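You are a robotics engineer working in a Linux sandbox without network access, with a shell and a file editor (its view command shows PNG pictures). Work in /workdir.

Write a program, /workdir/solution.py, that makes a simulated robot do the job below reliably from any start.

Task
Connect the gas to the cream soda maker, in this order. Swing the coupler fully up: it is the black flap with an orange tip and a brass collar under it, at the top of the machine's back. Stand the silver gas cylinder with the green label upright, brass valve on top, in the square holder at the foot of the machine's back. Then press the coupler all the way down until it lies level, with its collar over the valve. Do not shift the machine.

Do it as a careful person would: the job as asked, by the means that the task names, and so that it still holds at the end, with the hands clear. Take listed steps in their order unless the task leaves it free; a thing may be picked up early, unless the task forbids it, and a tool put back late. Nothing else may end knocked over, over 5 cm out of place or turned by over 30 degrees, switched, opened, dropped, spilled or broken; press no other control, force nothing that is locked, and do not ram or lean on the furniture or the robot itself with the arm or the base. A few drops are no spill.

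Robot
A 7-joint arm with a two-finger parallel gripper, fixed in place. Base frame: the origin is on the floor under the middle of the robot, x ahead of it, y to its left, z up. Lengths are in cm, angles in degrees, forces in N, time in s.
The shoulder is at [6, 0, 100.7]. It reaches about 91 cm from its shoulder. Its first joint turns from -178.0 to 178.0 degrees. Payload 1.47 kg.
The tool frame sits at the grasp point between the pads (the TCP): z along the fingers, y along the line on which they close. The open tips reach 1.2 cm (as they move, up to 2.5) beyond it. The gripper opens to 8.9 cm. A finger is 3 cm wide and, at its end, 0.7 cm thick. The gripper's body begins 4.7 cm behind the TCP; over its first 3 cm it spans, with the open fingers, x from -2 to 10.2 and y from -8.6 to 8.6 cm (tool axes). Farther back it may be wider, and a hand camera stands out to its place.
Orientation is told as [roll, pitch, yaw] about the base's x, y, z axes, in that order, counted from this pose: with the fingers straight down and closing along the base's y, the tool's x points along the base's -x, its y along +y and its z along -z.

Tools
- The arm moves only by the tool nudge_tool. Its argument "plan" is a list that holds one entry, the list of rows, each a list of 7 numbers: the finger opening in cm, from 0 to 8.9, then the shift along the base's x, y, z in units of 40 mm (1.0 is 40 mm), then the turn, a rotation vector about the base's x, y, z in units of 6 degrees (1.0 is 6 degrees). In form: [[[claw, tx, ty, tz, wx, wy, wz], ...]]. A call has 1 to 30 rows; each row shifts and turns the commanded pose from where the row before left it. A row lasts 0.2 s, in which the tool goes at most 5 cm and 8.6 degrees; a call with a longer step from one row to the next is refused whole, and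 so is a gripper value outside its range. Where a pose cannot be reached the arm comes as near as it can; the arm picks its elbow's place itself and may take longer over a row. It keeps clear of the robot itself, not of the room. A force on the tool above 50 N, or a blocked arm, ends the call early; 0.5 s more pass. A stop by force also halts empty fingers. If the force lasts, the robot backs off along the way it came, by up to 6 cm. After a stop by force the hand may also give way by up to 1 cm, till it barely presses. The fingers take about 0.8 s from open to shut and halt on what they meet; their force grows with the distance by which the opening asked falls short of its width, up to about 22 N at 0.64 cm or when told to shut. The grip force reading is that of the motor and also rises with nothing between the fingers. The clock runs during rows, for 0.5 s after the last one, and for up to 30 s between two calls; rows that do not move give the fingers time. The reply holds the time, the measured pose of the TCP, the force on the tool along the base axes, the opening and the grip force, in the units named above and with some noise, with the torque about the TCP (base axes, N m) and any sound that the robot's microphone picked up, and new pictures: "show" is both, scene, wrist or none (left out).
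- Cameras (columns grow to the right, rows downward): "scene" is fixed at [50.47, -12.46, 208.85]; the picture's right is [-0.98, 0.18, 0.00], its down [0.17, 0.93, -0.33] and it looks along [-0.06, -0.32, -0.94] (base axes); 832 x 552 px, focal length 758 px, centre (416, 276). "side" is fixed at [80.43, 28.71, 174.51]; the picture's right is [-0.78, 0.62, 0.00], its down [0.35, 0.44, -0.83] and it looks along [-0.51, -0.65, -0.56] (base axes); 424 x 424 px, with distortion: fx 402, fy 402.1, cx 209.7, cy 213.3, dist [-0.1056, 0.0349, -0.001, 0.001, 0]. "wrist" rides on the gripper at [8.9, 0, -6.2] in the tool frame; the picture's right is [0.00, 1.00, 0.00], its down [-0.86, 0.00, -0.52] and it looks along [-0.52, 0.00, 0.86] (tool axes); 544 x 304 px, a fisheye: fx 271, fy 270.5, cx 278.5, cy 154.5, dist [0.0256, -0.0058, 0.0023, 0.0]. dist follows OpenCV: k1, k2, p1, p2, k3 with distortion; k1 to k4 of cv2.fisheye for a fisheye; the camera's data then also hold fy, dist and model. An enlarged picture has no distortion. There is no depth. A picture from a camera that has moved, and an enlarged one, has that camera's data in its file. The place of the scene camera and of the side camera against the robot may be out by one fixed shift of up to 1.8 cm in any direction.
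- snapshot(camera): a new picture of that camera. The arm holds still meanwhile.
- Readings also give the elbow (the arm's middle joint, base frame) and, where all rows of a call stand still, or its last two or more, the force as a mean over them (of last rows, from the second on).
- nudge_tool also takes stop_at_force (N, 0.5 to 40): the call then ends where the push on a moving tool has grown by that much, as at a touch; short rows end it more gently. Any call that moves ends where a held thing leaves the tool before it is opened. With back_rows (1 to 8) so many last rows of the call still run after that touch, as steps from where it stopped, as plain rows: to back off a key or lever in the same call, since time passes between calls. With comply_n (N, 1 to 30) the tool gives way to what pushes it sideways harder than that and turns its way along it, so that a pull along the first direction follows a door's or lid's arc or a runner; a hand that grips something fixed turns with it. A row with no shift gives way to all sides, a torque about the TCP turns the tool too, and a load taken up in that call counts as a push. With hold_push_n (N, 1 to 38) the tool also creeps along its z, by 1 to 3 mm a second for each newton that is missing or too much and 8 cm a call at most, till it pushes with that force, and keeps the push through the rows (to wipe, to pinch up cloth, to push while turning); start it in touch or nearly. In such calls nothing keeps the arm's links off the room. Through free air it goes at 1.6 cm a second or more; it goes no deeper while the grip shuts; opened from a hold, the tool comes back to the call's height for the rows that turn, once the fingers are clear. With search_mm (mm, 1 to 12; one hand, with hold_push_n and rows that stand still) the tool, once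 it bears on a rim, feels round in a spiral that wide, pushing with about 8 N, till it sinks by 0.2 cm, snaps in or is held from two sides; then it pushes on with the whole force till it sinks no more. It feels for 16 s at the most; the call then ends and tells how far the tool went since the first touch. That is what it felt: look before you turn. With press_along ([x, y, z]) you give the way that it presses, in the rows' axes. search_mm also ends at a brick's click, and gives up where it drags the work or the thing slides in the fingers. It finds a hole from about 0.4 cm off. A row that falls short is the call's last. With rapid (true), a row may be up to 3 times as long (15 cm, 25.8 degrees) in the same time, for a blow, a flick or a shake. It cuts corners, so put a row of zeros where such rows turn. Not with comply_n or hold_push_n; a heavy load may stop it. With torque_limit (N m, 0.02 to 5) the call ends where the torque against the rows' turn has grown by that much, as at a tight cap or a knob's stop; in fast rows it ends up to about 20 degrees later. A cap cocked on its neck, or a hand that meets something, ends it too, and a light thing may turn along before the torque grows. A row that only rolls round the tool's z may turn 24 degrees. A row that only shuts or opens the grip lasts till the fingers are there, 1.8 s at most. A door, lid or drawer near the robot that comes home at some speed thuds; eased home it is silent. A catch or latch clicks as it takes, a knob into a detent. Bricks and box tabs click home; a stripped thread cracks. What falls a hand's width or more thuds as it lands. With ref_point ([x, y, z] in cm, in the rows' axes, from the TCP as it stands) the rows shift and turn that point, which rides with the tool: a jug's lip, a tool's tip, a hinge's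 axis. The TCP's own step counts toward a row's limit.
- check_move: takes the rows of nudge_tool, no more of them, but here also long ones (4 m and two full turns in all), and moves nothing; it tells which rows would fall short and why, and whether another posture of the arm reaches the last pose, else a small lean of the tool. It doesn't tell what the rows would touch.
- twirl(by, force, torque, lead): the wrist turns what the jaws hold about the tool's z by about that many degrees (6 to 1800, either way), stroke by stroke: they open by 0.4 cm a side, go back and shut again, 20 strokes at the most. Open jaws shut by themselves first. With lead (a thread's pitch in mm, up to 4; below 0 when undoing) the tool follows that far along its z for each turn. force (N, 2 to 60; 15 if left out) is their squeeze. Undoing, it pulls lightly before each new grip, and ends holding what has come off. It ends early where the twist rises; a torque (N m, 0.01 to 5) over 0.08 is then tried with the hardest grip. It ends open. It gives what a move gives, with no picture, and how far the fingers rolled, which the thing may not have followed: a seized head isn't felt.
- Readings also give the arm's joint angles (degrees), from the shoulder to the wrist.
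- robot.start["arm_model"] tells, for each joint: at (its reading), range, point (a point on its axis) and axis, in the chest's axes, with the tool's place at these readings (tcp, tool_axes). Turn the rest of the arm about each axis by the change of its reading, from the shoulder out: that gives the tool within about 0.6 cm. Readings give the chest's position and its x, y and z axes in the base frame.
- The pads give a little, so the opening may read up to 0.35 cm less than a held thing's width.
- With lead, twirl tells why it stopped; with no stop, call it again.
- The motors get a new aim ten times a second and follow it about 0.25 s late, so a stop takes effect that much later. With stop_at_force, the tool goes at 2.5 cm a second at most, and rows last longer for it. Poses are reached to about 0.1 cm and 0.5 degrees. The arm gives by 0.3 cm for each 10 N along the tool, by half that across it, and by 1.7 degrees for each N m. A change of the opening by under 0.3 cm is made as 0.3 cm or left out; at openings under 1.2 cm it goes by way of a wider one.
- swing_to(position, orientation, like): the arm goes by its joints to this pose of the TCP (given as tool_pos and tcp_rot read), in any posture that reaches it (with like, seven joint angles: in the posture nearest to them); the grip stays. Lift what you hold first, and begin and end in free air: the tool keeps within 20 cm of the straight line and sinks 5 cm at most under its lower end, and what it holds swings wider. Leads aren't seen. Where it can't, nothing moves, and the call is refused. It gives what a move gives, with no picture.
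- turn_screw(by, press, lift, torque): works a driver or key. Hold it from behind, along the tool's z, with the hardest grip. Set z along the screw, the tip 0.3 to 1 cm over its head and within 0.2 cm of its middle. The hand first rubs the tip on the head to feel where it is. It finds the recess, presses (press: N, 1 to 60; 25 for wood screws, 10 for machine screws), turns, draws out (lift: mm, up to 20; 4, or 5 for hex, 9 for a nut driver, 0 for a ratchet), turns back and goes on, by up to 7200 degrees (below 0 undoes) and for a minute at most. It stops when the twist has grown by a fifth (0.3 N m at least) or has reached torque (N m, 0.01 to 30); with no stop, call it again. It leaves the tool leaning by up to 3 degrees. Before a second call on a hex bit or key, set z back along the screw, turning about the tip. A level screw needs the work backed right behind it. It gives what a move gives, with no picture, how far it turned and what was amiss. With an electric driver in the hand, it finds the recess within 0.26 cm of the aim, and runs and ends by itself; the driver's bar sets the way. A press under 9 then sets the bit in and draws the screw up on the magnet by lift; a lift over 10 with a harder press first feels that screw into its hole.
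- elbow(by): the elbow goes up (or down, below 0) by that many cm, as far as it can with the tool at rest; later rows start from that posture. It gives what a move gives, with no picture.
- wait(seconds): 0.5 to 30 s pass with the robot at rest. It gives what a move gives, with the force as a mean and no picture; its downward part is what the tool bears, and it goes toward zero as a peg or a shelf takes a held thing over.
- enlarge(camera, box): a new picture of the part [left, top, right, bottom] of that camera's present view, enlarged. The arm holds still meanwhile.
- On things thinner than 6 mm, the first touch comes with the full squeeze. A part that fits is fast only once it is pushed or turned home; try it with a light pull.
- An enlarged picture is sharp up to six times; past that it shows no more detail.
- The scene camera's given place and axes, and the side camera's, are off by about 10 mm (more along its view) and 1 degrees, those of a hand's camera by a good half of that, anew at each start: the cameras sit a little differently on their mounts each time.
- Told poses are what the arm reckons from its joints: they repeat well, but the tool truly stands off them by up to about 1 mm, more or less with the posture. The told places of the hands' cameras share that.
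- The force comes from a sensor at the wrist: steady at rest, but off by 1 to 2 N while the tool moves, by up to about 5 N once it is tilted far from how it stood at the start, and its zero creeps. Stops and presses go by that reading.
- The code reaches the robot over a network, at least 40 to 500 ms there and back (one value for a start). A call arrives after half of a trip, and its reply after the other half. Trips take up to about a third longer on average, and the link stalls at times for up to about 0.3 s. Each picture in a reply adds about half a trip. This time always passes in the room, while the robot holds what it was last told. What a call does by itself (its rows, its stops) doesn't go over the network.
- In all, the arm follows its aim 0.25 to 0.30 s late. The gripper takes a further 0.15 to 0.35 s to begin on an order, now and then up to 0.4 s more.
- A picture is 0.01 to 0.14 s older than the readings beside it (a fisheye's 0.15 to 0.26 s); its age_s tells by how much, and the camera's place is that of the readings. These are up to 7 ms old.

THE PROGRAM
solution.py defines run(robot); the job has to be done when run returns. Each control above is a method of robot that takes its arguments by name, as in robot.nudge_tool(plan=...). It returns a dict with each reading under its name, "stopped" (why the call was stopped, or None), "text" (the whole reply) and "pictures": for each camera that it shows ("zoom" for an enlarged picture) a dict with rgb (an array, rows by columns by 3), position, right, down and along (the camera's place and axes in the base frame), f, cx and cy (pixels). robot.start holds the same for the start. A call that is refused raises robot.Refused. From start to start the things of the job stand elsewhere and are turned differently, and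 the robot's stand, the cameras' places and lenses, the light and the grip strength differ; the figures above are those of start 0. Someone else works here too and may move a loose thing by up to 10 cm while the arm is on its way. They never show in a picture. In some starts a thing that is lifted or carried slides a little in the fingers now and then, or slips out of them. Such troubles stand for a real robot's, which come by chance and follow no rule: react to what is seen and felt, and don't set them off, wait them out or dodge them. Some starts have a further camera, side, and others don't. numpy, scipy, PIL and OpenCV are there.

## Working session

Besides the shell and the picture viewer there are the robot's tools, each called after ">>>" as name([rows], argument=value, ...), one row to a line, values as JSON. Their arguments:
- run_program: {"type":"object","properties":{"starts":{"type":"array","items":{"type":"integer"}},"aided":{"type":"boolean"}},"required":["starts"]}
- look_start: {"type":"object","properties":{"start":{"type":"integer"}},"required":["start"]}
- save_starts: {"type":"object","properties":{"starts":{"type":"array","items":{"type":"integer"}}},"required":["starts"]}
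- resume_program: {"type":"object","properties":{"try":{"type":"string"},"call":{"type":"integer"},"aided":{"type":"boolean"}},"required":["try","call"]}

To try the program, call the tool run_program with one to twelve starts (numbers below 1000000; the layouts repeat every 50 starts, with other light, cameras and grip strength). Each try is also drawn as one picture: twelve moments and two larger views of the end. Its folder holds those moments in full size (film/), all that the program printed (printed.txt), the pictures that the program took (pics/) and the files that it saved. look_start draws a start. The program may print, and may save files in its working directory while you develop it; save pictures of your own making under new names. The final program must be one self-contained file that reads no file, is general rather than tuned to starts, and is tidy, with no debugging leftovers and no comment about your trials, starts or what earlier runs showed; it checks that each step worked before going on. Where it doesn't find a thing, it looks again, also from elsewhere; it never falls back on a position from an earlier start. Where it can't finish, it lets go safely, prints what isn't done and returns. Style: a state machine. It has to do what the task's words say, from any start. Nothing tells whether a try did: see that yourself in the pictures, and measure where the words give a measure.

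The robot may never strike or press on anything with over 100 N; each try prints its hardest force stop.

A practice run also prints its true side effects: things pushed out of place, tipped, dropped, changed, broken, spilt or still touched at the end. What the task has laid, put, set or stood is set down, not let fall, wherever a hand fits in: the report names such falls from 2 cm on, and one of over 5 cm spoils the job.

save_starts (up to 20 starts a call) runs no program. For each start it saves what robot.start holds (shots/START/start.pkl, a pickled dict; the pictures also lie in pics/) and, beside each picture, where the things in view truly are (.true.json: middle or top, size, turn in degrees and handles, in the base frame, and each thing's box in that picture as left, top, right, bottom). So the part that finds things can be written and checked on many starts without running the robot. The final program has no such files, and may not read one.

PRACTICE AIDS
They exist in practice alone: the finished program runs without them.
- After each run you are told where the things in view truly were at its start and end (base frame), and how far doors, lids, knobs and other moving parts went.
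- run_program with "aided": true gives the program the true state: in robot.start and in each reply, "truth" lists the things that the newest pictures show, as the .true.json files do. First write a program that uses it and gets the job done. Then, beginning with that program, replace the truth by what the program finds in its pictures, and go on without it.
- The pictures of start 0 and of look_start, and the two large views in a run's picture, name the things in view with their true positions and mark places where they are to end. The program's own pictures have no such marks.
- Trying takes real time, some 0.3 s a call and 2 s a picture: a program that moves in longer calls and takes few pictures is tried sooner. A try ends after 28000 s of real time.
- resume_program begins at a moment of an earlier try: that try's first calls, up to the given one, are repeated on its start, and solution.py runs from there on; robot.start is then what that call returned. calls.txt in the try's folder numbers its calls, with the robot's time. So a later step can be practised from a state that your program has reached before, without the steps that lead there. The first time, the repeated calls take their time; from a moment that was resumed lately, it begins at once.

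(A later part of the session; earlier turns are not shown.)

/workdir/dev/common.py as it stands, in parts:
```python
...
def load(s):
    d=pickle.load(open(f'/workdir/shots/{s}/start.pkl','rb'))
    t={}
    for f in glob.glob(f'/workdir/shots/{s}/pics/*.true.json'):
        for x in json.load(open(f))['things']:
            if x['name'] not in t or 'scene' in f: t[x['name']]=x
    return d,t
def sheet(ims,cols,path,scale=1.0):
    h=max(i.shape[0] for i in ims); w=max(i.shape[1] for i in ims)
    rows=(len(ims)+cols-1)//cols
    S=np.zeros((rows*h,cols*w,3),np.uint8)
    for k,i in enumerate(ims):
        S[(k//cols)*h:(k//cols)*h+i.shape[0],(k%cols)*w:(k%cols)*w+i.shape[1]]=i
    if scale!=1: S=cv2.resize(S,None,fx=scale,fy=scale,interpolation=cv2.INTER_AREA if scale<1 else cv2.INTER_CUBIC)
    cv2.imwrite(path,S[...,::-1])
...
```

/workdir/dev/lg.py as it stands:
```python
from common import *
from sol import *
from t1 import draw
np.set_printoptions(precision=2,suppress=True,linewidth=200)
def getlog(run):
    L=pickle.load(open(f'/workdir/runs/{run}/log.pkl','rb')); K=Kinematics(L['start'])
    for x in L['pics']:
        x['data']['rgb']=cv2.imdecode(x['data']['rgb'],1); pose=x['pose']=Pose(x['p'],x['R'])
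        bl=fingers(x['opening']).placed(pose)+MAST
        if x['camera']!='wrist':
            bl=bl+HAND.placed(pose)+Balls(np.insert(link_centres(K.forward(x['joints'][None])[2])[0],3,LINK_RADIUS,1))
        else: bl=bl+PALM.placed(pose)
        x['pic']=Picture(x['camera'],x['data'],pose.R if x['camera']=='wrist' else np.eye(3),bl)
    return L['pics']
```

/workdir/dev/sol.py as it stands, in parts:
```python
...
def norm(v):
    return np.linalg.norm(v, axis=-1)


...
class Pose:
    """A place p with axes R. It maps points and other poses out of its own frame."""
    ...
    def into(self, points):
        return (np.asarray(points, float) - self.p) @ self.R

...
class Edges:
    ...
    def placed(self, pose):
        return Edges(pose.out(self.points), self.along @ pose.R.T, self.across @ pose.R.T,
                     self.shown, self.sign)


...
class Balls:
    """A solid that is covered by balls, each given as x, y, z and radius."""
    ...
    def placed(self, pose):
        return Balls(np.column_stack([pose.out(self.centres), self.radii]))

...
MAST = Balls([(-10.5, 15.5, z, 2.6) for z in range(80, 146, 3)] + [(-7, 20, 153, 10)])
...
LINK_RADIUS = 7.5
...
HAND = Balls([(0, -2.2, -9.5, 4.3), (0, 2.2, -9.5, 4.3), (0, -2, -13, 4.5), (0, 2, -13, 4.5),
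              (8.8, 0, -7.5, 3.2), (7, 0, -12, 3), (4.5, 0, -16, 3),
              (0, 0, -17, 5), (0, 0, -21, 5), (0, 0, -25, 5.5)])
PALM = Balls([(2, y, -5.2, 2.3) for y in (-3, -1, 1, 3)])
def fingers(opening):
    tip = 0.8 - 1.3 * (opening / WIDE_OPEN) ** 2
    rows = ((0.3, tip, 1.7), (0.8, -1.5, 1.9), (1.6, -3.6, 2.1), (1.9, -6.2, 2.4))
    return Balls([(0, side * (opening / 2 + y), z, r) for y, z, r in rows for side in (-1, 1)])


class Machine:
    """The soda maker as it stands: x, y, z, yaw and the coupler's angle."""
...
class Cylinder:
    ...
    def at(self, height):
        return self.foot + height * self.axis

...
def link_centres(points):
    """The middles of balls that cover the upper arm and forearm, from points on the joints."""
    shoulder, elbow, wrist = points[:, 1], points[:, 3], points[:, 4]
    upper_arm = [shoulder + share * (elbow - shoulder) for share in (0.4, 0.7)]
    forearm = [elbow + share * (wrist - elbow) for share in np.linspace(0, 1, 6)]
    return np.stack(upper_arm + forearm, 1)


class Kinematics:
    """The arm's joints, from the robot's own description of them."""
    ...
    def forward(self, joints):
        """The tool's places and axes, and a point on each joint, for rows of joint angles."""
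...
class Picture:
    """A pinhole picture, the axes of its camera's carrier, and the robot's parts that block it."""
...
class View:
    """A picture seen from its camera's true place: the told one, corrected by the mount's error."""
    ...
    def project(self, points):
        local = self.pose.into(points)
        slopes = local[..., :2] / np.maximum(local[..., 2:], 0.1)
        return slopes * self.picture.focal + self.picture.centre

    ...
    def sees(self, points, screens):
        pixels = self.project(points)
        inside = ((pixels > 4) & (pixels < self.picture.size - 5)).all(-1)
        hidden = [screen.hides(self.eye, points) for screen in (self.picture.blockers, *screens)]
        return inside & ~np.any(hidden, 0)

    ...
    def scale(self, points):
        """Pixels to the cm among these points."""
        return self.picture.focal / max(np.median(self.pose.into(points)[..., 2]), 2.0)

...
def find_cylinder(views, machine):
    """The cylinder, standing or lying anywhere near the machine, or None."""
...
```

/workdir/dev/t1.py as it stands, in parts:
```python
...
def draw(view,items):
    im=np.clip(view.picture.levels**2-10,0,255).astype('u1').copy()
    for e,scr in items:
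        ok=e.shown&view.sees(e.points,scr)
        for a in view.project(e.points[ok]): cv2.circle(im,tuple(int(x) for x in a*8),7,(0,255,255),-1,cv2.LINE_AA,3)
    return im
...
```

```bash
cd /workdir/dev; python dig.py 026; sed -n '/== cross_rim/,$p' ../runs/026_start109/full.txt | grep -v 'fit find_hold' | cut -c1-220 | head -50
```

```text
026_start100 gap 5.0 off>10: [20, 17] ref 0 body 0.86 cpl 0.73 cal 0.90 [-3.1, 110.2, 110.5, 110.5, 110.5, 110.4, 110.4, 110.3] ev 0.68 slide [(5.5, 0.57), (5.2, 0.67), (5.3, 0.67), (-0.1, 0.81), (2.4, 0.85), (2.5, 0.78), (2.5, 0.77), (2.4, 0.65), (2.4, 0.68), (1.4, 0.79), (0.1, 0.69), (0.1, 0.66), (-0.2, 0.81), (-0.2, 0.74), (0.5, 0.55), (0.5, 0.55), (0.5, 0.73), (0.5, 0.76), (0.5, 0.73), (0.5, 0.68)]  THUD
026_start102 gap 2.1 off>10: [] ref 0 body 0.89 cpl 0.73 cal 0.86 [-3.0, 110.2, 110.4, -0.5] ev 0.67 slide [(0.2, 0.78), (0.2, 0.81), (0.4, 0.77)]  
026_start104 gap 0.1 off>10: [] ref 0 body 0.80 cpl 0.72 cal 0.86 [-3.2, 110.1, 109.9, 109.8, 110.0, 110.1, 109.9, 109.6] ev 0.69 slide [(-0.2, 0.7), (3.6, 0.78), (4.2, 0.72), (5.2, 0.66), (5.2, 0.72), (0.2, 0.54), (3.4, 0.49), (3.4, 0.6), (3.5, 0.6), (3.5, 0.64), (-0.2, 0.75), (-0.2, 0.75), (1.1, 0.83), (1.2, 0.83), (1.1, 0.77), (1.2, 0.8), (1.2, 0.8), (1.2, 0.8), (1.1, 0.8), (1.2, 0.8), (1.1, 0.77)]  THUD
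026_start108 gap 2.5 off>10: [14] ref 0 body 0.85 cpl 0.62 cal 0.88 [-3.2, 109.8, 109.5, 109.6, 109.5, 109.6, 109.8, 9.0, 9.0, 110.3, 109.8, 8.3, 8.3, 110.3, 109.7, 8.3] ev 0.7 slide [(2.2, 0.42), (3.9, 0.67), (3.9, 0.68), (3.4, 0.79), (-0.2, 0.81), (-0.2, 0.81), (-0.1, 0.81), (1.5, 0.79), (-0.1, 0.81), (-0.1, 0.81), (-0.1, 0.81)]  
026_start109 gap 8.0 off>10: [] ref 0 body 0.91 cpl 0.80 cal 0.82 [-2.9, 110.0] ev 0.66 slide [(-0.1, 0.81), (-0.0, 0.78), (0.0, 0.81), (-0.0, 0.83), (-0.0, 0.75), (0.0, 0.81), (-0.0, 0.83), (-0.0, 0.81), (-0.0, 0.81), (-0.1, 0.81), (-0.0, 0.83)]  
026_start112 gap 2.8 off>10: [16, 12, 15, 17] ref 0 body 0.84 cpl 0.51 cal 0.88 [-3.1, 110.0, 109.6, 109.6, 109.4, 7.9, 8.1, 110.0, 109.5, 7.8, 8.3, 110.0, 109.5, 7.7] ev 0.62 slide [(-0.1, 0.8), (-0.1, 0.76), (0.2, 0.78), (-0.1, 0.8), (-0.1, 0.81), (-0.1, 0.78), (-0.1, 0.81)]  
== cross_rim
   #62 pic 20 wrist true cyl [-14.45   1.14  29.93] tilt 0 in hand [-1.93  0.02  0.98]
   #63 nudge t=91.4 [-9.69  1.69 31.95] [  66   35 -111  113  -44   43   85] gap 10.8 F [-0.3  0.4 -9.8] T [ 0.12 -0.03  0.06] w 5.92 rows 5  
   #64 nudge t=96.6 [-0.17  0.66 31.87] [ 34  36 -83  91 -38  46  82] gap 10.1 F [-0.2  0.5 -9.8] T [ 0.11 -0.02  0.04] w 5.92 rows 23  
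   -> State.SET_IN machine [ 53.32 -43.92  90.07 -24.91 110.02] cyl None cpu 0.3
== set_in
   #65 nudge t=97.9 [-1.29  0.18 32.  ] [ 37  35 -86  94 -40  46  83] gap 10.3 F [-0.4  0.4 -9.7] T [ 0.13 -0.03  0.06] w 5.92 rows 3  
   #66 nudge t=100.2 [-1.25  0.19 28.85] [ 38  37 -86  98 -40  43  87] gap 10.0 F [ 0.7 -0.1 -8.3] T [ 0.07 -0.13  0.04] w 5.92 rows 30 stopped in row 8: the force on the tool changed by as much as was aske 
   #67 nudge t=101.2 [-1.33  0.16 28.86] [ 38  37 -86  98 -40  43  87] gap 10.0 F [ 0.2 -0.1 -8.3] T [ 0.07 -0.11  0.09] w 5.92 rows 24 stopped in row 2: the force on the tool changed by as much as was aske 
   #68 pic 21 wrist true cyl [-1.15 -0.18 26.73] tilt 0 in hand [-1.96 -0.06  0.92]
   #69 nudge t=102.9 [-1.3   0.18 30.77] [ 38  36 -86  96 -40  44  84] gap 10.2 F [-0.1  0.4 -9.6] T [ 0.15 -0.04  0.04] w 5.92 rows 3  
   -> State.SET_IN machine [ 53.32 -43.92  90.07 -24.91 110.02] cyl None cpu 0.3
== set_in
   #70 nudge t=103.8 [-1.83  0.21 30.75] [ 39  35 -87  97 -40  44  84] gap 10.2 F [-0.3  0.7 -9.6] T [ 0.16 -0.03  0.07] w 5.92 rows 1  
   #71 nudge t=105.5 [-1.74  0.3  29.06] [ 39  36 -87  99 -40  43  86] gap 10.1 F [-0.4  0.3 -6.8] T [0.13 0.01 0.08] w 5.92 rows 28 stopped in row 6: the force on the tool changed by as much as was aske 
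   #72 nudge t=106.6 [-1.8   0.26 29.03] [ 39  36 -87  99 -40  43  87] gap 10.1 F [ 0.2  0.  -6.2] T [ 0.1  -0.05  0.07] w 5.92 rows 25 stopped in row 2: the force on the tool changed by as much as was aske 
   #73 pic 22 wrist true cyl [-1.69 -0.21 26.93] tilt 0 in hand [-1.9   0.04  1.01]
   #74 nudge t=108.3 [-1.82  0.25 31.04] [ 39  35 -88  97 -40  44  84] gap 10.3 F [-0.1  0.3 -9.8] T [ 0.12 -0.03  0.05] w 5.92 rows 3  
   -> State.SET_IN machine [ 53.32 -43.92  90.07 -24.91 110.02] cyl None cpu 0.4
== set_in
   #75 nudge t=109.3 [-2.34  0.77 30.99] [ 42  35 -89  98 -40  45  85] gap 10.3 F [-0.6  0.2 -9.8] T [ 0.13 -0.03  0.08] w 5.92 rows 2  
   #76 nudge t=111.2 [-2.3   0.77 29.05] [ 42  36 -89 100 -41  43  87] gap 10.1 F [-0.4 -0.4 -7. ] T [0.1  0.   0.06] w 5.92 rows 29 stopped in row 6: the force on the tool changed by as much as was aske 
   #77 nudge t=112.2 [-2.3   0.74 29.05] [ 42  36 -89 100 -41  43  87] gap 10.1 F [-0.3 -0.4 -6.2] T [0.05 0.01 0.07] w 5.92 rows 25 stopped in row 2: the force on the tool changed by as much as was aske 
   #78 pic 23 wrist true cyl [-2.17  0.34 26.93] tilt 0 in hand [-1.94 -0.01  0.95]
   #79 nudge t=114.2 [-2.3   0.79 30.99] [ 42  35 -89  98 -40  44  85] gap 10.3 F [-0.3  0.3 -9.9] T [ 0.1  -0.02  0.05] w 5.92 rows 3  
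   -> State.SET_IN machine [ 53.32 -43.92  90.07 -24.91 110.02] cyl None cpu 0.4
== set_in
   #80 nudge t=115.1 [-2.32  1.31 30.98] [ 42  35 -89  98 -40  45  85] gap 10.3 F [ -0.6   0.7 -10.2] T [ 0.1  -0.05  0.09] w 5.92 rows 1  
   #81 nudge t=116.9 [-2.18  1.36 29.06] [ 42  36 -89 100 -40  44  87] gap 10.1 F [-0.1  0.2 -7.4] T [ 0.07 -0.02  0.07] w 5.92 rows 29 stopped in row 6: the force on the tool changed by as much as was aske 
   #82 nudge t=118.0 [-2.24  1.41 29.07] [ 42  37 -89 100 -40  43  87] gap 10.1 F [ 0.3  0.4 -6.4] T [ 0.07 -0.03  0.06] w 5.92 rows 25 stopped in row 2: the force on the tool changed by as much as was aske 
   #83 pic 24 wrist true cyl [-2.1   0.92 26.93] tilt 0 in hand [-1.94  0.03  1.04]
   #84 nudge t=119.7 [-2.24  1.32 31.02] [ 42  35 -89  98 -40  45  84] gap 10.3 F [  0.    0.4 -10.1] T [ 0.07 -0.03  0.04] w 5.92 rows 3  
   -> State.SET_IN machine [ 53.32 -43.92  90.07 -24.91 110.02] cyl None cpu 0.4
== set_in
   #85 nudge t=120.5 [-2.19  1.93 31.  ] [ 42  35 -89  97 -40  46  84] gap 10.2 F [-0.4  0.1 -9.7] T [ 0.14 -0.03  0.06] w 5.92 rows 1  
   #86 nudge t=122.4 [-2.2   1.88 29.06] [ 43  37 -89 100 -40  44  87] gap 10.1 F [ 0.5  0.6 -6.9] T [ 0.12 -0.07  0.04] w 5.92 rows 29 stopped in row 6: the force on the tool changed by as much as was aske 
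   #87 nudge t=123.4 [-2.16  1.88 29.05] [ 43  37 -89 100 -40  44  87] gap 10.1 F [ 0.1  0.9 -6.2] T [ 0.13 -0.02  0.07] w 5.92 rows 25 stopped in row 2: the force on the tool changed by as much as was aske 
   #88 pic 25 wrist true cyl [-2.04  1.5  26.93] tilt 0 in hand [-1.94  0.    0.94]
   #89 nudge t=125.1 [-2.2   1.87 31.06] [ 42  36 -89  97 -39  46  84] gap 10.2 F [-0.4  0.4 -9.9] T [ 0.11 -0.04  0.07] w 5.92 rows 3  
   -> State.SET_IN machine [ 53.32 -43.92  90.07 -24.91 110.02] cyl None cpu 0.4
== set_in
   #90 nudge t=126.3 [-2.05  2.53 31.03] [ 43  36 -89  97 -39  46  85] gap 10.2 F [ -0.5   0.4 -10. ] T [ 0.11 -0.02  0.06] w 5.92 rows 2  
   #91 nudge t=128.2 [-1.95  2.57 29.03] [ 43  37 -88  99 -39  45  87] gap 10.0 F [-0.7  0.4 -7.4] T [ 0.14 -0.02  0.06] w 5.92 rows 29 stopped in row 6: the force on the tool changed by as much as was aske 
   #92 nudge t=129.2 [-1.94  2.56 29.03] [ 43  37 -88  99 -39  45  87] gap 10.0 F [ 0.2  0.3 -6.7] T [ 0.05 -0.09  0.05] w 5.92 rows 25 stopped in row 2: the force on the tool changed by as much as was aske 
   #93 pic 26 wrist true cyl [-1.8   2.16 26.93] tilt 0 in hand [-1.92 -0.01  0.94]
   #94 nudge t=130.9 [-2.01  2.44 31.01] [ 43  36 -89  97 -39  46  84] gap 10.2 F [ -0.3   0.5 -10. ] T [ 0.08 -0.03  0.07] w 5.92 rows 3  
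   -> State.SET_IN machine [ 53.32 -43.92  90.07 -24.91 110.02] cyl None cpu 0.3
== set_in
   #95 nudge t=131.9 [-2.63  2.67 30.99] [ 45  36 -90  98 -40  46  85] gap 10.2 F [-0.1  0.5 -9.9] T [ 0.11 -0.02  0.03] w 5.92 rows 2  
   #96 nudge t=133.8 [-2.6   2.76 29.03] [ 45  37 -90 101 -40  44  87] gap 10.1 F [ 0.2  0.3 -7. ] T [ 0.   -0.04  0.07] w 5.92 rows 29 stopped in row 6: the force on the tool changed by as much as was aske 
```

```bash
cd /workdir/dev; sed -n '/== carry/,/== stand_up/p' ../runs/026_start100/full.txt | grep -v -E 'shares \[0\.[0-5]' | cut -c1-220 | head -60
```

```text
== carry
   #50 swing t=91.2 [-10.04 -26.97  20.52] [  48  -28  -99  111 -133   24  111] gap 10.9 F [ -1.    0.8 -10.6] T [-0.03 -0.05  0.06] w 5.96 off-like 4   
   #51 swing t=92.5 [-12.34 -26.54  20.57] [  44  -14  -97  116 -124   28  118] gap 12.0 F [ -0.6   0.8 -11.1] T [-0.1  -0.04  0.02] w 5.96 off-like 5   
   #52 swing t=94.0 [-14.74 -25.98  20.47] [  40    5  -98  118 -109   26  124] gap 12.4 F [ -0.7   1.2 -10.7] T [-0.02 -0.03  0.1 ] w 5.96 off-like 1   
   #53 swing t=95.5 [-14.6  -23.32  20.94] [ 40  15 -95 119 -88  32 117] gap 12.0 F [-1.8  2.3  3.8] T [-0.01  0.09  0.13] w 5.96 off-like 1   
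   #54 swing t=97.0 [-14.78 -15.13  20.47] [  57   30 -106  126  -69   29  110] gap 11.2 F [-2.5  0.7 -6.9] T [0.1  0.12 0.14] w 5.91 off-like 1   
   #55 swing t=98.6 [-14.5   -1.1   20.92] [  78   32 -105  125  -57   48  108] gap 11.0 F [-1.2  2.8  2.6] T [-0.21  0.09  0.13] w 5.96 off-like 3   
   #56 swing t=99.8 [-14.69   1.34  20.72] [  79   32 -102  124  -56   53  108] gap 10.9 F [-2.  -0.7 -0.1] T [-0.76  0.24 -0.03] w 5.88 off-like 3   
   #57 pic 17 wrist true cyl [-13.74  -1.51  14.35] tilt 30 in hand [-5.46  0.05  4.45]
   #58 pic 18 scene true cyl [-13.74  -1.51  14.35] tilt 30 in hand [-5.46  0.05  4.45]
   #59 pic 19 wrist true cyl [-13.74  -1.51  14.35] tilt 30 in hand [-5.46  0.05  4.45]
      fit track_body [ 60.44 -36.83 -24.71] shares [0.8 0.9]
   #60 swing t=103.9 [-14.62   1.58  31.94] [  83   30 -110  111  -50   60   92] gap 11.2 F [ -1.1   0.8 -10.2] T [-0.14 -0.01  0.17] w 5.88 off-like 1   
   -> State.CROSS_RIM machine [ 60.51 -36.78  89.95 -24.76 110.17] cyl None cpu 4.2
== cross_rim
   #61 pic 20 wrist true cyl [-14.75   2.1   25.35] tilt 13 in hand [-6.5  -0.03  1.18]
      fit find_hold [ 5.16  1.76 -0.05 -1.14] shares [0.67]
      fit find_hold [ 5.22  1.78 -0.03 -1.33] shares [0.62]
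Setback in CROSS_RIM: the cylinder has slid out of its place in the fingers
== recover
   #62 wait t=106.2 [-14.61   1.54  32.08] [  83   30 -110  111  -50   60   92] gap 11.2 F [ -1.1   0.7 -10.4] T [-0.13 -0.03  0.17] w 5.88   
   #63 pic 21 wrist true cyl [-14.75   2.1   25.35] tilt 13 in hand [-6.65 -0.04  1.18]
      fit find_hold [ 5.29  1.75 -0.06 -1.03] shares [0.67]
      fit find_hold [ 5.3   1.76 -0.05 -1.11] shares [0.62]
   #64 nudge t=112.5 [-14.62   1.56  21.98] [  78   33 -102  122  -51   54  104] gap 10.8 F [-0.8  0.7 -7.6] T [-0.13 -0.08  0.15] w 5.88 rows 24 stopped in row 22: the force on the tool changed by as much as was ask 
   #65 nudge t=114.9 [-14.64   1.54  21.85] [  78   33 -102  122  -51   54  104] gap 10.8 F [-0.8  0.8  0.1] T [ 0.   -0.04  0.13] w 7.64 rows 1  
   #66 nudge t=118.0 [-16.68   8.05  33.75] [  89   33 -110  108  -45   69   89] gap 10.8 F [-0.9  0.9  0. ] T [-0.02 -0.03  0.13] w 7.64 rows 11  
   -> State.ASSESS machine [ 60.51 -36.78  89.95 -24.76 110.17] cyl (array([ 47.64, -31.34,  89.63]), array([-13.97,  -0.45,  -0.32]), array([-0., -0.,  1.])) cpu 0.4
== assess
   #67 pic 22 scene true cyl [-33.53 -17.58   3.05] tilt 90 in hand [-24.67  23.91  26.52]
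   #68 pic 23 wrist true cyl [-33.53 -17.58   3.05] tilt 90 in hand [-24.67  23.91  26.52]
      fit track_body [ 60.5  -36.82 -24.55] shares [0.91 0.88]
      fit track_coupler [110.45] shares [0.82 0.48]
        evidence scene [ 1.54 -0.1   2.  ]  0.06
        evidence wrist [ 1.54 -0.1   2.  ]  0.09
        evidence scene [-31.88 -27.66   0.  ]  0.16
        evidence wrist [-31.88 -27.66   0.  ]  0.07
        evidence scene [-4.19 -2.71  0.  ]  0.09
        evidence wrist [-4.19 -2.71  0.  ]  0.08
      fit confirm_cylinder [-0.02  0.09] shares [0.66 0.29]
        evidence scene [-30.3  -23.49   0.  ]  0.18
        evidence wrist [-30.3  -23.49   0.  ]  0.06
        evidence scene [-34.08  -2.85   2.82] lies 0.21
        evidence wrist [-34.08  -2.85   2.82] lies 0.31
        evidence scene [-31.56  -2.48   4.38] lies 0.26
        evidence wrist [-31.56  -2.48   4.38] lies 0.29
        evidence scene [-38.29  -3.58   3.14] lies 0.29
        evidence wrist [-38.29  -3.58   3.14] lies 0.44
   -> State.STAND_UP machine [ 60.51 -36.78  89.95 -24.76 110.45] cyl (array([ 24.25, -24.  ,  93.09]), array([-38.29,  -3.58,   3.14]), array([-0.17, -0.99, -0.02])) cpu 3.9
== stand_up
== carry
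   #105 swing t=195.0 [-18.92  -5.16  20.52] [  84   38 -118  136  -56   38  105] gap 10.5 F [ -1.1   0.5 -10.4] T [ 0.03 -0.04  0.14] w 5.96 off-like 3   
   #106 swing t=197.1 [-14.65   1.58  20.52] [  78   35 -103  125  -52   50  106] gap 10.6 F [ -1.    0.9 -10.6] T [-0.01 -0.03  0.13] w 5.96 off-like 2   
   #107 pic 32 wrist true cyl [-14.5    1.33  18.55] tilt 1 in hand [-1.83 -0.05  0.78]
      fit find_hold [-0.12 -0.03 -0.1   0.22] shares [0.81]
   #108 pic 33 scene true cyl [-14.5    1.33  18.55] tilt 1 in hand [-1.83 -0.05  0.78]
   #109 pic 34 wrist true cyl [-14.5    1.33  18.55] tilt 1 in hand [-1.83 -0.05  0.78]
      fit track_body [ 60.46 -36.8  -24.43] shares [0.89 0.88]
   #110 swing t=201.7 [-14.75   1.69  32.28] [  82   33 -111  112  -47   59   90] gap 10.9 F [-1.1  0.9 -0.1] T [-0.02 -0.04  0.17] w 4.93 off-like 2  the held thing left the tool; the commanded pose is now the measured 
Setback in CARRY: a swing ended early (the held thing left the tool; the commanded pose is now the measured one)
```

```bash
cd /workdir/dev; sed -n '/== carry/,/== stand_up/p' ../runs/026_start104/full.txt | grep -v -E 'shares \[0\.[0-5]' | cut -c1-220 | head -58; grep -A32 -B8 -m1 'does not pass' ../runs/026_start104/full.txt | head -0; awk '/== cross_rim/{n++} n==2' ../runs/026_start104/full.txt | grep -v -E 'shares \[0\.[0-4]' | cut -c1-220 | head -32
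```

```text
== carry
   #61 swing t=103.1 [-27.1   -7.81  20.45] [ 10 -21  49 132 -57  87 117] gap 4.6 F [ 0.7  2.2 -9.6] T [ 0.    0.1  -0.35] w 5.97 off-like 0   
   #62 swing t=104.5 [-20.84  -3.11  20.5 ] [ 25 -23  42 136 -63  76 115] gap 4.8 F [ 0.5  1.7 -9.8] T [-0.02  0.09 -0.29] w 5.97 off-like 1   
   #63 swing t=105.9 [-16.57   0.05  20.46] [ 31 -10  44 126 -66  88 119] gap 6.8 F [ 0.4  1.9 -9.8] T [-0.06  0.1  -0.33] w 5.97 off-like 0   
   #64 swing t=107.2 [-14.57   1.58  20.5 ] [ 37 -14  38 130 -70  78 117] gap 6.4 F [  1.    1.6 -10.1] T [-0.06  0.1  -0.3 ] w 5.97 off-like 0   
   #65 pic 19 wrist true cyl [-14.55   1.07  18.4 ] tilt 0 in hand [-1.89  0.06  1.04]
      fit find_hold [-0.18  0.06  0.01  0.57] shares [0.7]
   #66 pic 20 scene true cyl [-14.55   1.07  18.4 ] tilt 0 in hand [-1.89  0.06  1.04]
   #67 pic 21 wrist true cyl [-14.55   1.07  18.4 ] tilt 0 in hand [-1.89  0.06  1.04]
      fit track_body [43.74 46.28 65.3 ] shares [0.86 0.65]
   #68 swing t=111.3 [-14.62   1.58  32.18] [ 40 -18  33 118 -67  81 101] gap 5.6 F [ 0.7  1.9 -0.1] T [-0.1   0.   -0.34] w 4.53 off-like 2  the held thing left the tool; the commanded pose is now the measured o thud
Setback in CARRY: a swing ended early (the held thing left the tool; the commanded pose is now the measured one)
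== recover
   #69 wait t=112.7 [-14.6    1.57  32.2 ] [ 40 -18  33 118 -67  81 101] gap 5.6 F [1.  1.6 0.1] T [-0.08  0.03 -0.3 ] w 0.0   
   #70 nudge t=114.5 [-14.61   1.57  32.2 ] [ 40 -18  33 118 -67  81 101] gap 5.6 F [0.8 1.6 0.5] T [-0.07  0.07 -0.29] w 7.68 rows 1  
   #71 nudge t=117.3 [-16.63  12.97  38.17] [ 42 -14  48 103 -64 102  97] gap 1.1 F [1.1 1.8 0.3] T [-0.08  0.06 -0.33] w 7.68 rows 9  
   -> State.ASSESS machine [ 43.75  46.27  90.1   65.29 109.94] cyl None cpu 0.0
== assess
   #72 pic 22 scene true cyl [-8.36 20.65  2.9 ] tilt 90 in hand [-35.71  -9.32   3.09]
   #73 pic 23 wrist true cyl [-8.36 20.65  2.9 ] tilt 90 in hand [-35.71  -9.32   3.09]
      fit track_body [44.03 46.74 64.05] shares [0.9  0.78]
      fit track_coupler [109.81] shares [0.7  0.72]
        evidence scene [-0.49  0.45  2.  ]  0.07
        evidence wrist [-0.49  0.45  2.  ]  0.03
      fit confirm_cylinder [ 0.04 -0.16] shares [0.78 0.  ]
        evidence scene [-6.22 22.27  0.  ]  0.26
        evidence wrist [-6.22 22.27  0.  ]  None
        evidence scene [ 6.98 -2.02  0.  ]  0.05
        evidence wrist [ 6.98 -2.02  0.  ]  0.19
        evidence scene [ 15.5  -18.19   0.  ]  0.04
        evidence wrist [ 15.5  -18.19   0.  ]  0.65
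   -> State.PICK_UP machine [ 44.03  46.74  90.1   64.05 109.81] cyl (array([67.17, 52.72, 90.1 ]), array([ 15.5 , -18.19,   0.  ]), array([0., 0., 1.])) cpu 1.4
== pick_up
   #74 nudge t=121.1 [-17.45  12.65  38.19] [ 42 -13  48 103 -64 102  97] gap 1.1 F [0.8 1.9 0.3] T [-0.08  0.05 -0.33] w 8.88 rows 1  
Setback in PICK_UP: the place is out of the arm's reach
== recover
   #75 wait t=126.8 [-17.45  12.65  38.19] [ 42 -13  48 103 -64 102  97] gap 1.1 F [1.  1.9 0.4] T [-0.08  0.06 -0.34] w 8.88   
   #76 nudge t=129.7 [-19.6   24.1   44.15] [ 62  14  66  75 -90 140  95] gap 1.0 F [0.9 1.9 0.4] T [-0.09  0.07 -0.34] w 8.88 rows 10  
   -> State.ASSESS machine [ 44.03  46.74  90.1   64.05 109.81] cyl (array([67.17, 52.72, 90.1 ]), array([ 15.5 , -18.19,   0.  ]), array([0., 0., 1.])) cpu 0.0
== assess
   #77 pic 24 scene true cyl [-9.35 20.51  2.9 ] tilt 90 in hand [-38.52  -9.16  15.87]
   #78 pic 25 wrist true cyl [-9.35 20.51  2.9 ] tilt 90 in hand [-38.52  -9.16  15.87]
      fit track_body [44.06 46.83 63.62] shares [0.83 0.92]
      fit track_coupler [110.03] shares [0.75 0.62]
        evidence scene [-0.52  0.43  2.  ]  0.06
        evidence wrist [-0.52  0.43  2.  ]  0.01
        evidence scene [-0.02 20.9   0.  ]  0.09
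        evidence wrist [-0.02 20.9   0.  ]  None
      fit confirm_cylinder [ 0.06 -0.15] shares [0.64 0.  ]
        evidence scene [-6.19 22.25  0.  ]  0.23
        evidence wrist [-6.19 22.25  0.  ]  None
        evidence scene [-14.65  19.53   0.  ]  0.23
        evidence wrist [-14.65  19.53   0.  ]  0.03
      fit confirm_cylinder [-0.16 -0.06  0.15 -0.69  0.23] shares [0.77 0.5 ]
        evidence scene [-22.58  13.84   2.75] lies 0.49
        evidence wrist [-22.58  13.84   2.75] lies None
   -> State.STAND_UP machine [ 44.03  46.74  90.1   64.05 110.03] cyl (array([21.71, 32.49, 92.86]), array([-22.58,  13.84,   2.75]), array([-0.02,  1.  , -0.01])) cpu 3.5
== stand_up
== cross_rim
   #166 pic 49 wrist true cyl [-14.57   1.29  26.6 ] tilt 0 in hand [-5.08  0.08  1.67]
      fit find_hold [ 9.4  -0.8  -0.15  0.  ] shares [0.]
   #167 nudge t=296.3 [-9.62  1.63 32.02] [ 32 -13  39 113 -70  74 100] gap 6.7 F [ 0.9  1.7 -9.9] T [-0.08  0.08 -0.31] w 5.97 rows 5  
   #168 nudge t=298.6 [-6.94  1.58 32.05] [ 31  -5  42 107 -73  78  99] gap 8.4 F [ 0.5  1.2 -9. ] T [-0.13  0.17 -0.3 ] w 5.97 rows 22 stopped in row 8: the force on the tool changed by as much as was aske 
   #169 pic 50 wrist true cyl [-7.01  1.3  26.7 ] tilt 2 in hand [-5.09  0.07  1.67]
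      fit find_hold [-0.81 -0.11 -0.04 -0.26] shares [0.59]
      fit find_hold [ 3.38  0.06 -0.03  0.3 ] shares [0.6]
      fit find_hold [ 3.4   0.18 -0.03  0.77] shares [0.51]
   #170 nudge t=300.6 [-7.34  1.63 32.06] [ 31  -7  42 109 -73  77 101] gap 7.9 F [-0.6 -0.4 -7.3] T [-0.43  0.29 -0.3 ] w 5.97 rows 1  
   #171 nudge t=302.2 [-6.63  1.41 32.11] [ 31  -4  42 107 -75  79 100] gap 8.6 F [  0.9   1.6 -10.1] T [-0.06  0.03 -0.31] w 5.97 rows 18 stopped in row 4: the force on the tool changed by as much as was aske 
   #172 pic 51 wrist true cyl [-6.74  1.21 26.8 ] tilt 3 in hand [-5.11  0.06  1.48]
      fit find_hold [-0.38  0.03 -0.11 -0.16] shares [0.5]
      fit find_hold [ 3.51  0.29 -0.03  0.11] shares [0.52]
      fit find_hold [ 3.53  0.44 -0.01  0.44] shares [0.6]
      fit find_hold [ 9.21 -0.84 -0.19  0.18] shares [0.]
   #173 nudge t=304.1 [-6.92  1.57 32.04] [ 31  -5  42 107 -74  79 101] gap 8.4 F [ 0.4  1.  -8.2] T [-0.19  0.11 -0.33] w 5.97 rows 1  
   #174 nudge t=305.5 [-6.6   1.53 32.03] [ 31  -4  43 106 -74  80 100] gap 8.8 F [ 0.3  0.5 -8.2] T [-0.31  0.16 -0.33] w 5.97 rows 17 stopped in row 3: the force on the tool changed by as much as was aske 
Setback in CROSS_RIM: the cylinder does not pass over the holder's rim
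== recover
   #175 wait t=306.9 [-6.61  1.61 32.1 ] [ 31  -4  43 106 -74  80 100] gap 8.7 F [-0.4 -0.2 -6.6] T [-0.48  0.17 -0.33] w 5.97   
   #176 pic 52 wrist true cyl [-6.74  1.65 26.8 ] tilt 4 in hand [-5.14  0.07  1.3 ]
      fit find_hold [-0.41  0.16 -0.13 -0.41] shares [0.54]
      fit find_hold [ 3.47  0.37 -0.02 -0.06] shares [0.53]
      fit find_hold [3.52 0.78 0.03 0.83] shares [0.64]
   #177 nudge t=309.6 [-6.86  1.64 35.49] [ 31  -5  43 102 -73  80  97] gap 8.4 F [  0.7   2.  -10.1] T [-0.08 -0.01 -0.34] w 5.97 rows 5  
   #178 nudge t=313.7 [-14.86   2.39  35.48] [ 34 -24  35 118 -63  73  94] gap 4.0 F [  0.9   2.  -10.1] T [-0.1  -0.01 -0.33] w 5.97 rows 16  
   #179 nudge t=320.6 [-14.9    2.35  20.52] [ 32 -20  42 134 -70  69 116] gap 4.8 F [  1.    1.9 -10.3] T [-0.09 -0.02 -0.31] w 5.97 rows 30  
   #180 nudge t=321.9 [-14.92   2.41  20.39] [ 32 -20  42 134 -70  69 116] gap 4.8 F [ 1.   2.3 -8. ] T [-0.03 -0.04 -0.32] w 5.97 rows 4 stopped in row 2: the force on the tool changed by as much as was aske 
   #181 nudge t=323.4 [-14.88   2.45  20.49] [ 32 -20  42 134 -70  69 116] gap 4.7 F [0.1 2.8 2.2] T [-0.1   0.09 -0.42] w 7.71 rows 1  
   #182 nudge t=327.3 [-16.85   8.86  31.98] [ 36 -26  43 121 -59  79 100] gap 0.9 F [1.1 2.  0.3] T [-0.08  0.04 -0.34] w 7.71 rows 11  
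   -> State.ASSESS machine [ 44.03  46.74  90.1   64.05 109.91] cyl (array([36.71, 34.48, 89.98]), array([-14.23,   1.22,  -0.12]), array([-0.01, -0.01,  1.  ])) cpu 0.4
```

```bash
cd /workdir/dev; cat > l0.py <<'EOF'
import glob,pickle,numpy as np
sets=[]; moved=[]
for d in sorted(glob.glob('/workdir/runs/0[12]*')):
    try: L=pickle.load(open(d+'/log.pkl','rb'))
    except Exception: continue
    if not isinstance(L,dict) or 'pics' not in L or not L['pics'] or 'mounts' not in L['pics'][0]: continue
    P=L['pics']; first=None; n=0
    for i,x in enumerate(P):
        c=[t for t in x['truth'] or [] if t['name']=='spare gas cylinder']
        if c and x['state'] in('locate','survey','lift_coupler','pick_up') and not n:
            if first is None: first=np.array(c[0]['centre'])
            if np.linalg.norm(first-c[0]['centre'])>.5: moved.append((d,i,x['state'],first,c[0]['centre'])); n=1
        if x['state'] in('carry','recover'): n=1
        if c and c[0]['tilt']>60 and x['camera']=='scene': sets.append((d.split('/')[-1],i,x['state'])); last=c[0]
print(moved); print(sets); print(last)
EOF
python l0.py
```

```text
[('/workdir/runs/022_start17', 22, 'pick_up', array([ 43.9,  65.1, 105. ]), [31.5, 43.5, 93.0]), ('/workdir/runs/022_start18', 22, 'pick_up', array([ 19. , -64.6, 105. ]), [-32.6, -23.2, 3.0]), ('/workdir/runs/022_start21', 22, 'pick_up', array([ 45.5,  13.8, 105. ]), [36.4, 53.4, 107.0]), ('/workdir/runs/022_start22', 25, 'pick_up', array([ 39.2,  11.8, 105. ]), [37.3, 39.4, 117.0]), ('/workdir/runs/022_start23', 22, 'pick_up', array([ 54.5, -29. , 105. ]), [-8.0, -26.8, 3.0]), ('/workdir/runs/022_start25', 22, 'pick_up', array([ 49. ,  24.4, 105. ]), [36.9, 53.2, 107.0])]
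[('017_start1', 35, 'assess'), ('017_start1', 38, 'assess'), ('017_start1', 41, 'assess'), ('017_start1', 44, 'assess'), ('017_start1', 47, 'assess'), ('017_start1', 50, 'assess'), ('021_start11', 23, 'assess'), ('021_start11', 26, 'assess'), ('021_start11', 29, 'assess'), ('021_start11', 33, 'assess'), ('021_start11', 38, 'assess'), ('021_start11', 43, 'assess'), ('021_start11', 48, 'assess'), ('021_start12', 23, 'assess'), ('021_start12', 26, 'assess'), ('021_start15', 29, 'assess'), ('022_start14', 30, 'pick_up'), ('022_start14', 33, 'look_around'), ('022_start14', 36, 'look_around'), ('022_start14', 39, 'look_around'), ('022_start14', 42, 'look_around'), ('022_start17', 22, 'pick_up'), ('022_start17', 25, 'look_around'), ('022_start17', 28, 'look_around'), ('022_start17', 31, 'look_around'), ('022_start17', 34, 'look_around'), ('022_start18', 22, 'pick_up'), ('022_start18', 25, 'look_around'), ('022_start18', 28, 'look_around'), ('022_start18', 31, 'look_around'), ('022_start18', 34, 'look_around'), ('022_start23', 22, 'pick_up'), ('022_start23', 25, 'look_around'), ('022_start23', 28, 'look_around'), ('022_start23', 31, 'look_around'), ('022_start23', 34, 'look_around'), ('026_start100', 22, 'assess'), ('026_start104', 22, 'assess'), ('026_start104', 24, 'assess')]
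{'name': 'spare gas cylinder', 'centre': [21.5, 47.3, 93.0], 'size': [6.0, 6.0, 30.0], 'yaw': -179.0, 'tilt': 90, 'foot_top_z': [89.4, 96.6]}
```

```bash
cd /workdir/dev; cat > l1.py <<'EOF'
import glob,pickle,numpy as np
from lg import *
out=[]
for d in sorted(glob.glob('/workdir/runs/0[123]*')):
    try: L=pickle.load(open(d+'/log.pkl','rb'))
    except Exception: continue
    if not isinstance(L,dict) or 'pics' not in L or not L['pics'] or 'mounts' not in L['pics'][0]: continue
    P=L['pics']; K=Kinematics(L['start'])
    for i,x in enumerate(P):
        c=[t for t in x['truth'] or [] if t['name']=='spare gas cylinder']
        if not(c and x['camera']=='scene' and x['state'] in('assess','look_around','pick_up') and c[0]['centre'][2]>80): continue
        g=[x]+[y for y in P[i+1:i+3] if np.allclose(y['p'],x['p']) and y['camera']!='scene']
        g=list({y['camera']:y for y in g[::-1]}.values())[::-1]
        mt=[y['machine'] for y in P[i+1:i+5] if y['machine'] is not None and y['n']>g[-1]['n']]
        out.append(dict(name=d.split('/')[-1],i=i,pics=g,start=L['start'],truth=c[0],machine=mt[0] if mt else x['machine'],first=[y for y in P[:12] if y['camera']!='wrist']))
pickle.dump(out,open('find_items.pkl','wb'))
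print(len(out),sum(o['truth']['tilt']>60 for o in out))
EOF
python l1.py; cat > l2.py <<'EOF'
import pickle,sys,time
from lg import *
import sol
def views_of(o,pics=None):
    K=Kinematics(o['start']); vs=[]
    for x in pics or o['pics']:
        data=dict(x['data'],rgb=cv2.imdecode(x['data']['rgb'],1)); pose=Pose(x['p'],x['R']); bl=fingers(x['opening']).placed(pose)+MAST
        bl=bl+PALM.placed(pose) if x['camera']=='wrist' else bl+HAND.placed(pose)+Balls(np.insert(link_centres(K.forward(x['joints'][None])[2])[0],3,LINK_RADIUS,1))
        vs.append(View(Picture(x['camera'],data,pose.R if x['camera']=='wrist' else np.eye(3),bl),o['pics'][0]['mounts'][x['camera']]))
    return vs
ITEMS=pickle.load(open('find_items.pkl','rb'))
if __name__=='__main__':
    ims=[]
    for o in ITEMS:
        if o['truth']['tilt']<60: continue
        vs=views_of(o); m=Machine(o['machine']); t=time.process_time(); c=find_cylinder(vs,m); ctr=np.array(o['truth']['centre'])
        print(o['name'],o['i'],len(vs),m.frame.into(ctr),None if c is None else (c.lies,c.at(15)-ctr),'%.1f'%(time.process_time()-t),flush=True)
EOF
OMP_NUM_THREADS=1 python l2.py
```

```text
317 29
017_start1 35 3 [-0.16 17.69  2.71] (True, array([-0.28,  0.04,  0.19])) 5.4
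017_start1 38 3 [-0.16 17.69  2.71] (True, array([-0.28,  0.03,  0.2 ])) 6.2
017_start1 41 3 [-0.16 17.69  2.71] (True, array([-0.31,  0.09,  0.06])) 6.8
017_start1 44 3 [-0.16 17.69  2.71] (True, array([-0.3 ,  0.09,  0.07])) 6.5
017_start1 47 3 [-0.16 17.69  2.71] (True, array([-0.31,  0.09,  0.06])) 6.8
017_start1 50 3 [-0.16 17.69  2.71] (True, array([-0.31,  0.08,  0.07])) 6.9
021_start11 23 3 [-22.87  15.31   3.  ] None 7.3
021_start11 26 3 [-22.87  15.31   3.  ] None 5.5
021_start11 29 3 [-22.87  15.31   3.  ] None 5.4
021_start11 33 3 [-22.87  15.31   3.  ] (True, array([0.03, 0.11, 0.17])) 4.4
021_start11 38 3 [-22.87  15.31   3.  ] (True, array([0.03, 0.1 , 0.1 ])) 4.3
021_start11 43 3 [-22.87  15.31   3.  ] (True, array([0.08, 0.59, 0.09])) 4.1
021_start11 48 3 [-22.87  15.31   3.  ] (True, array([0.03, 0.13, 0.03])) 4.3
021_start12 23 3 [-19.45  20.36   2.88] None 4.5
021_start12 26 3 [-17.37  21.95   2.88] (True, array([-0.25, -0.  ,  0.16])) 3.4
021_start15 29 3 [-29.58  -6.55   3.  ] (True, array([-0.03, -0.33, -0.27])) 4.1
022_start14 30 3 [-27.72  -2.37   3.03] None 6.1
022_start14 33 3 [-27.72  -2.37   3.03] None 5.0
022_start14 36 3 [-27.72  -2.37   3.03] None 4.8
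022_start14 39 3 [-27.72  -2.37   3.03] None 4.9
022_start14 42 3 [-27.72  -2.37   3.03] None 4.8
022_start17 22 3 [-29.96  -8.47   2.99] (True, array([ 0.11,  0.  , -0.04])) 5.2
022_start17 25 3 [-29.96  -8.47   2.99] (True, array([ 0.13,  0.01, -0.4 ])) 3.8
022_start17 28 3 [-29.96  -8.47   2.99] (True, array([ 0.16,  0.06, -0.23])) 3.9
022_start17 31 3 [-29.96  -8.47   2.99] (True, array([ 0.11,  0.02, -0.14])) 3.7
022_start17 34 3 [-29.96  -8.47   2.99] None 3.9
026_start100 22 2 [-33.53 -17.58   3.05] (True, array([-0.97, -0.08, -0.16])) 3.6
026_start104 22 2 [-9.35 20.51  2.9 ] (False, array([45.67,  5.42, 12.1 ])) 1.0
026_start104 24 2 [-9.35 20.51  2.9 ] (True, array([-0.11,  0.18, -0.32])) 2.7
```

```bash
cd /workdir/dev; cat > l3.py <<'EOF'
from l2 import *
ims=[]
for o in ITEMS:
    if (o['name'],o['i']) in (('021_start11',23),('021_start12',23),('022_start14',33),('022_start14',36),('022_start17',34),('026_start104',22),('026_start100',22),('017_start1',35)):
        for v in views_of(o):
            im=draw(v,[]); ctr=np.array(o['truth']['centre']); u=v.project(ctr); s=v.scale(ctr[None])*22
            if not v.sees(ctr[None],[])[0] and v.picture.camera=='wrist': continue
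            M=np.array([[120/s,0,120-u[0]*120/s],[0,120/s,120-u[1]*120/s]]); c=cv2.warpAffine(im,M,(240,240),flags=cv2.INTER_AREA)
            cv2.putText(c,f"{o['name'][4:]} {o['i']} {v.picture.camera} {s/22:.1f}",(2,12),0,.4,(255,0,255)); ims.append(c)
print(v.picture.size); sheet(ims,5,'a.png')
EOF
python l3.py
```

```text
[544 544]
```

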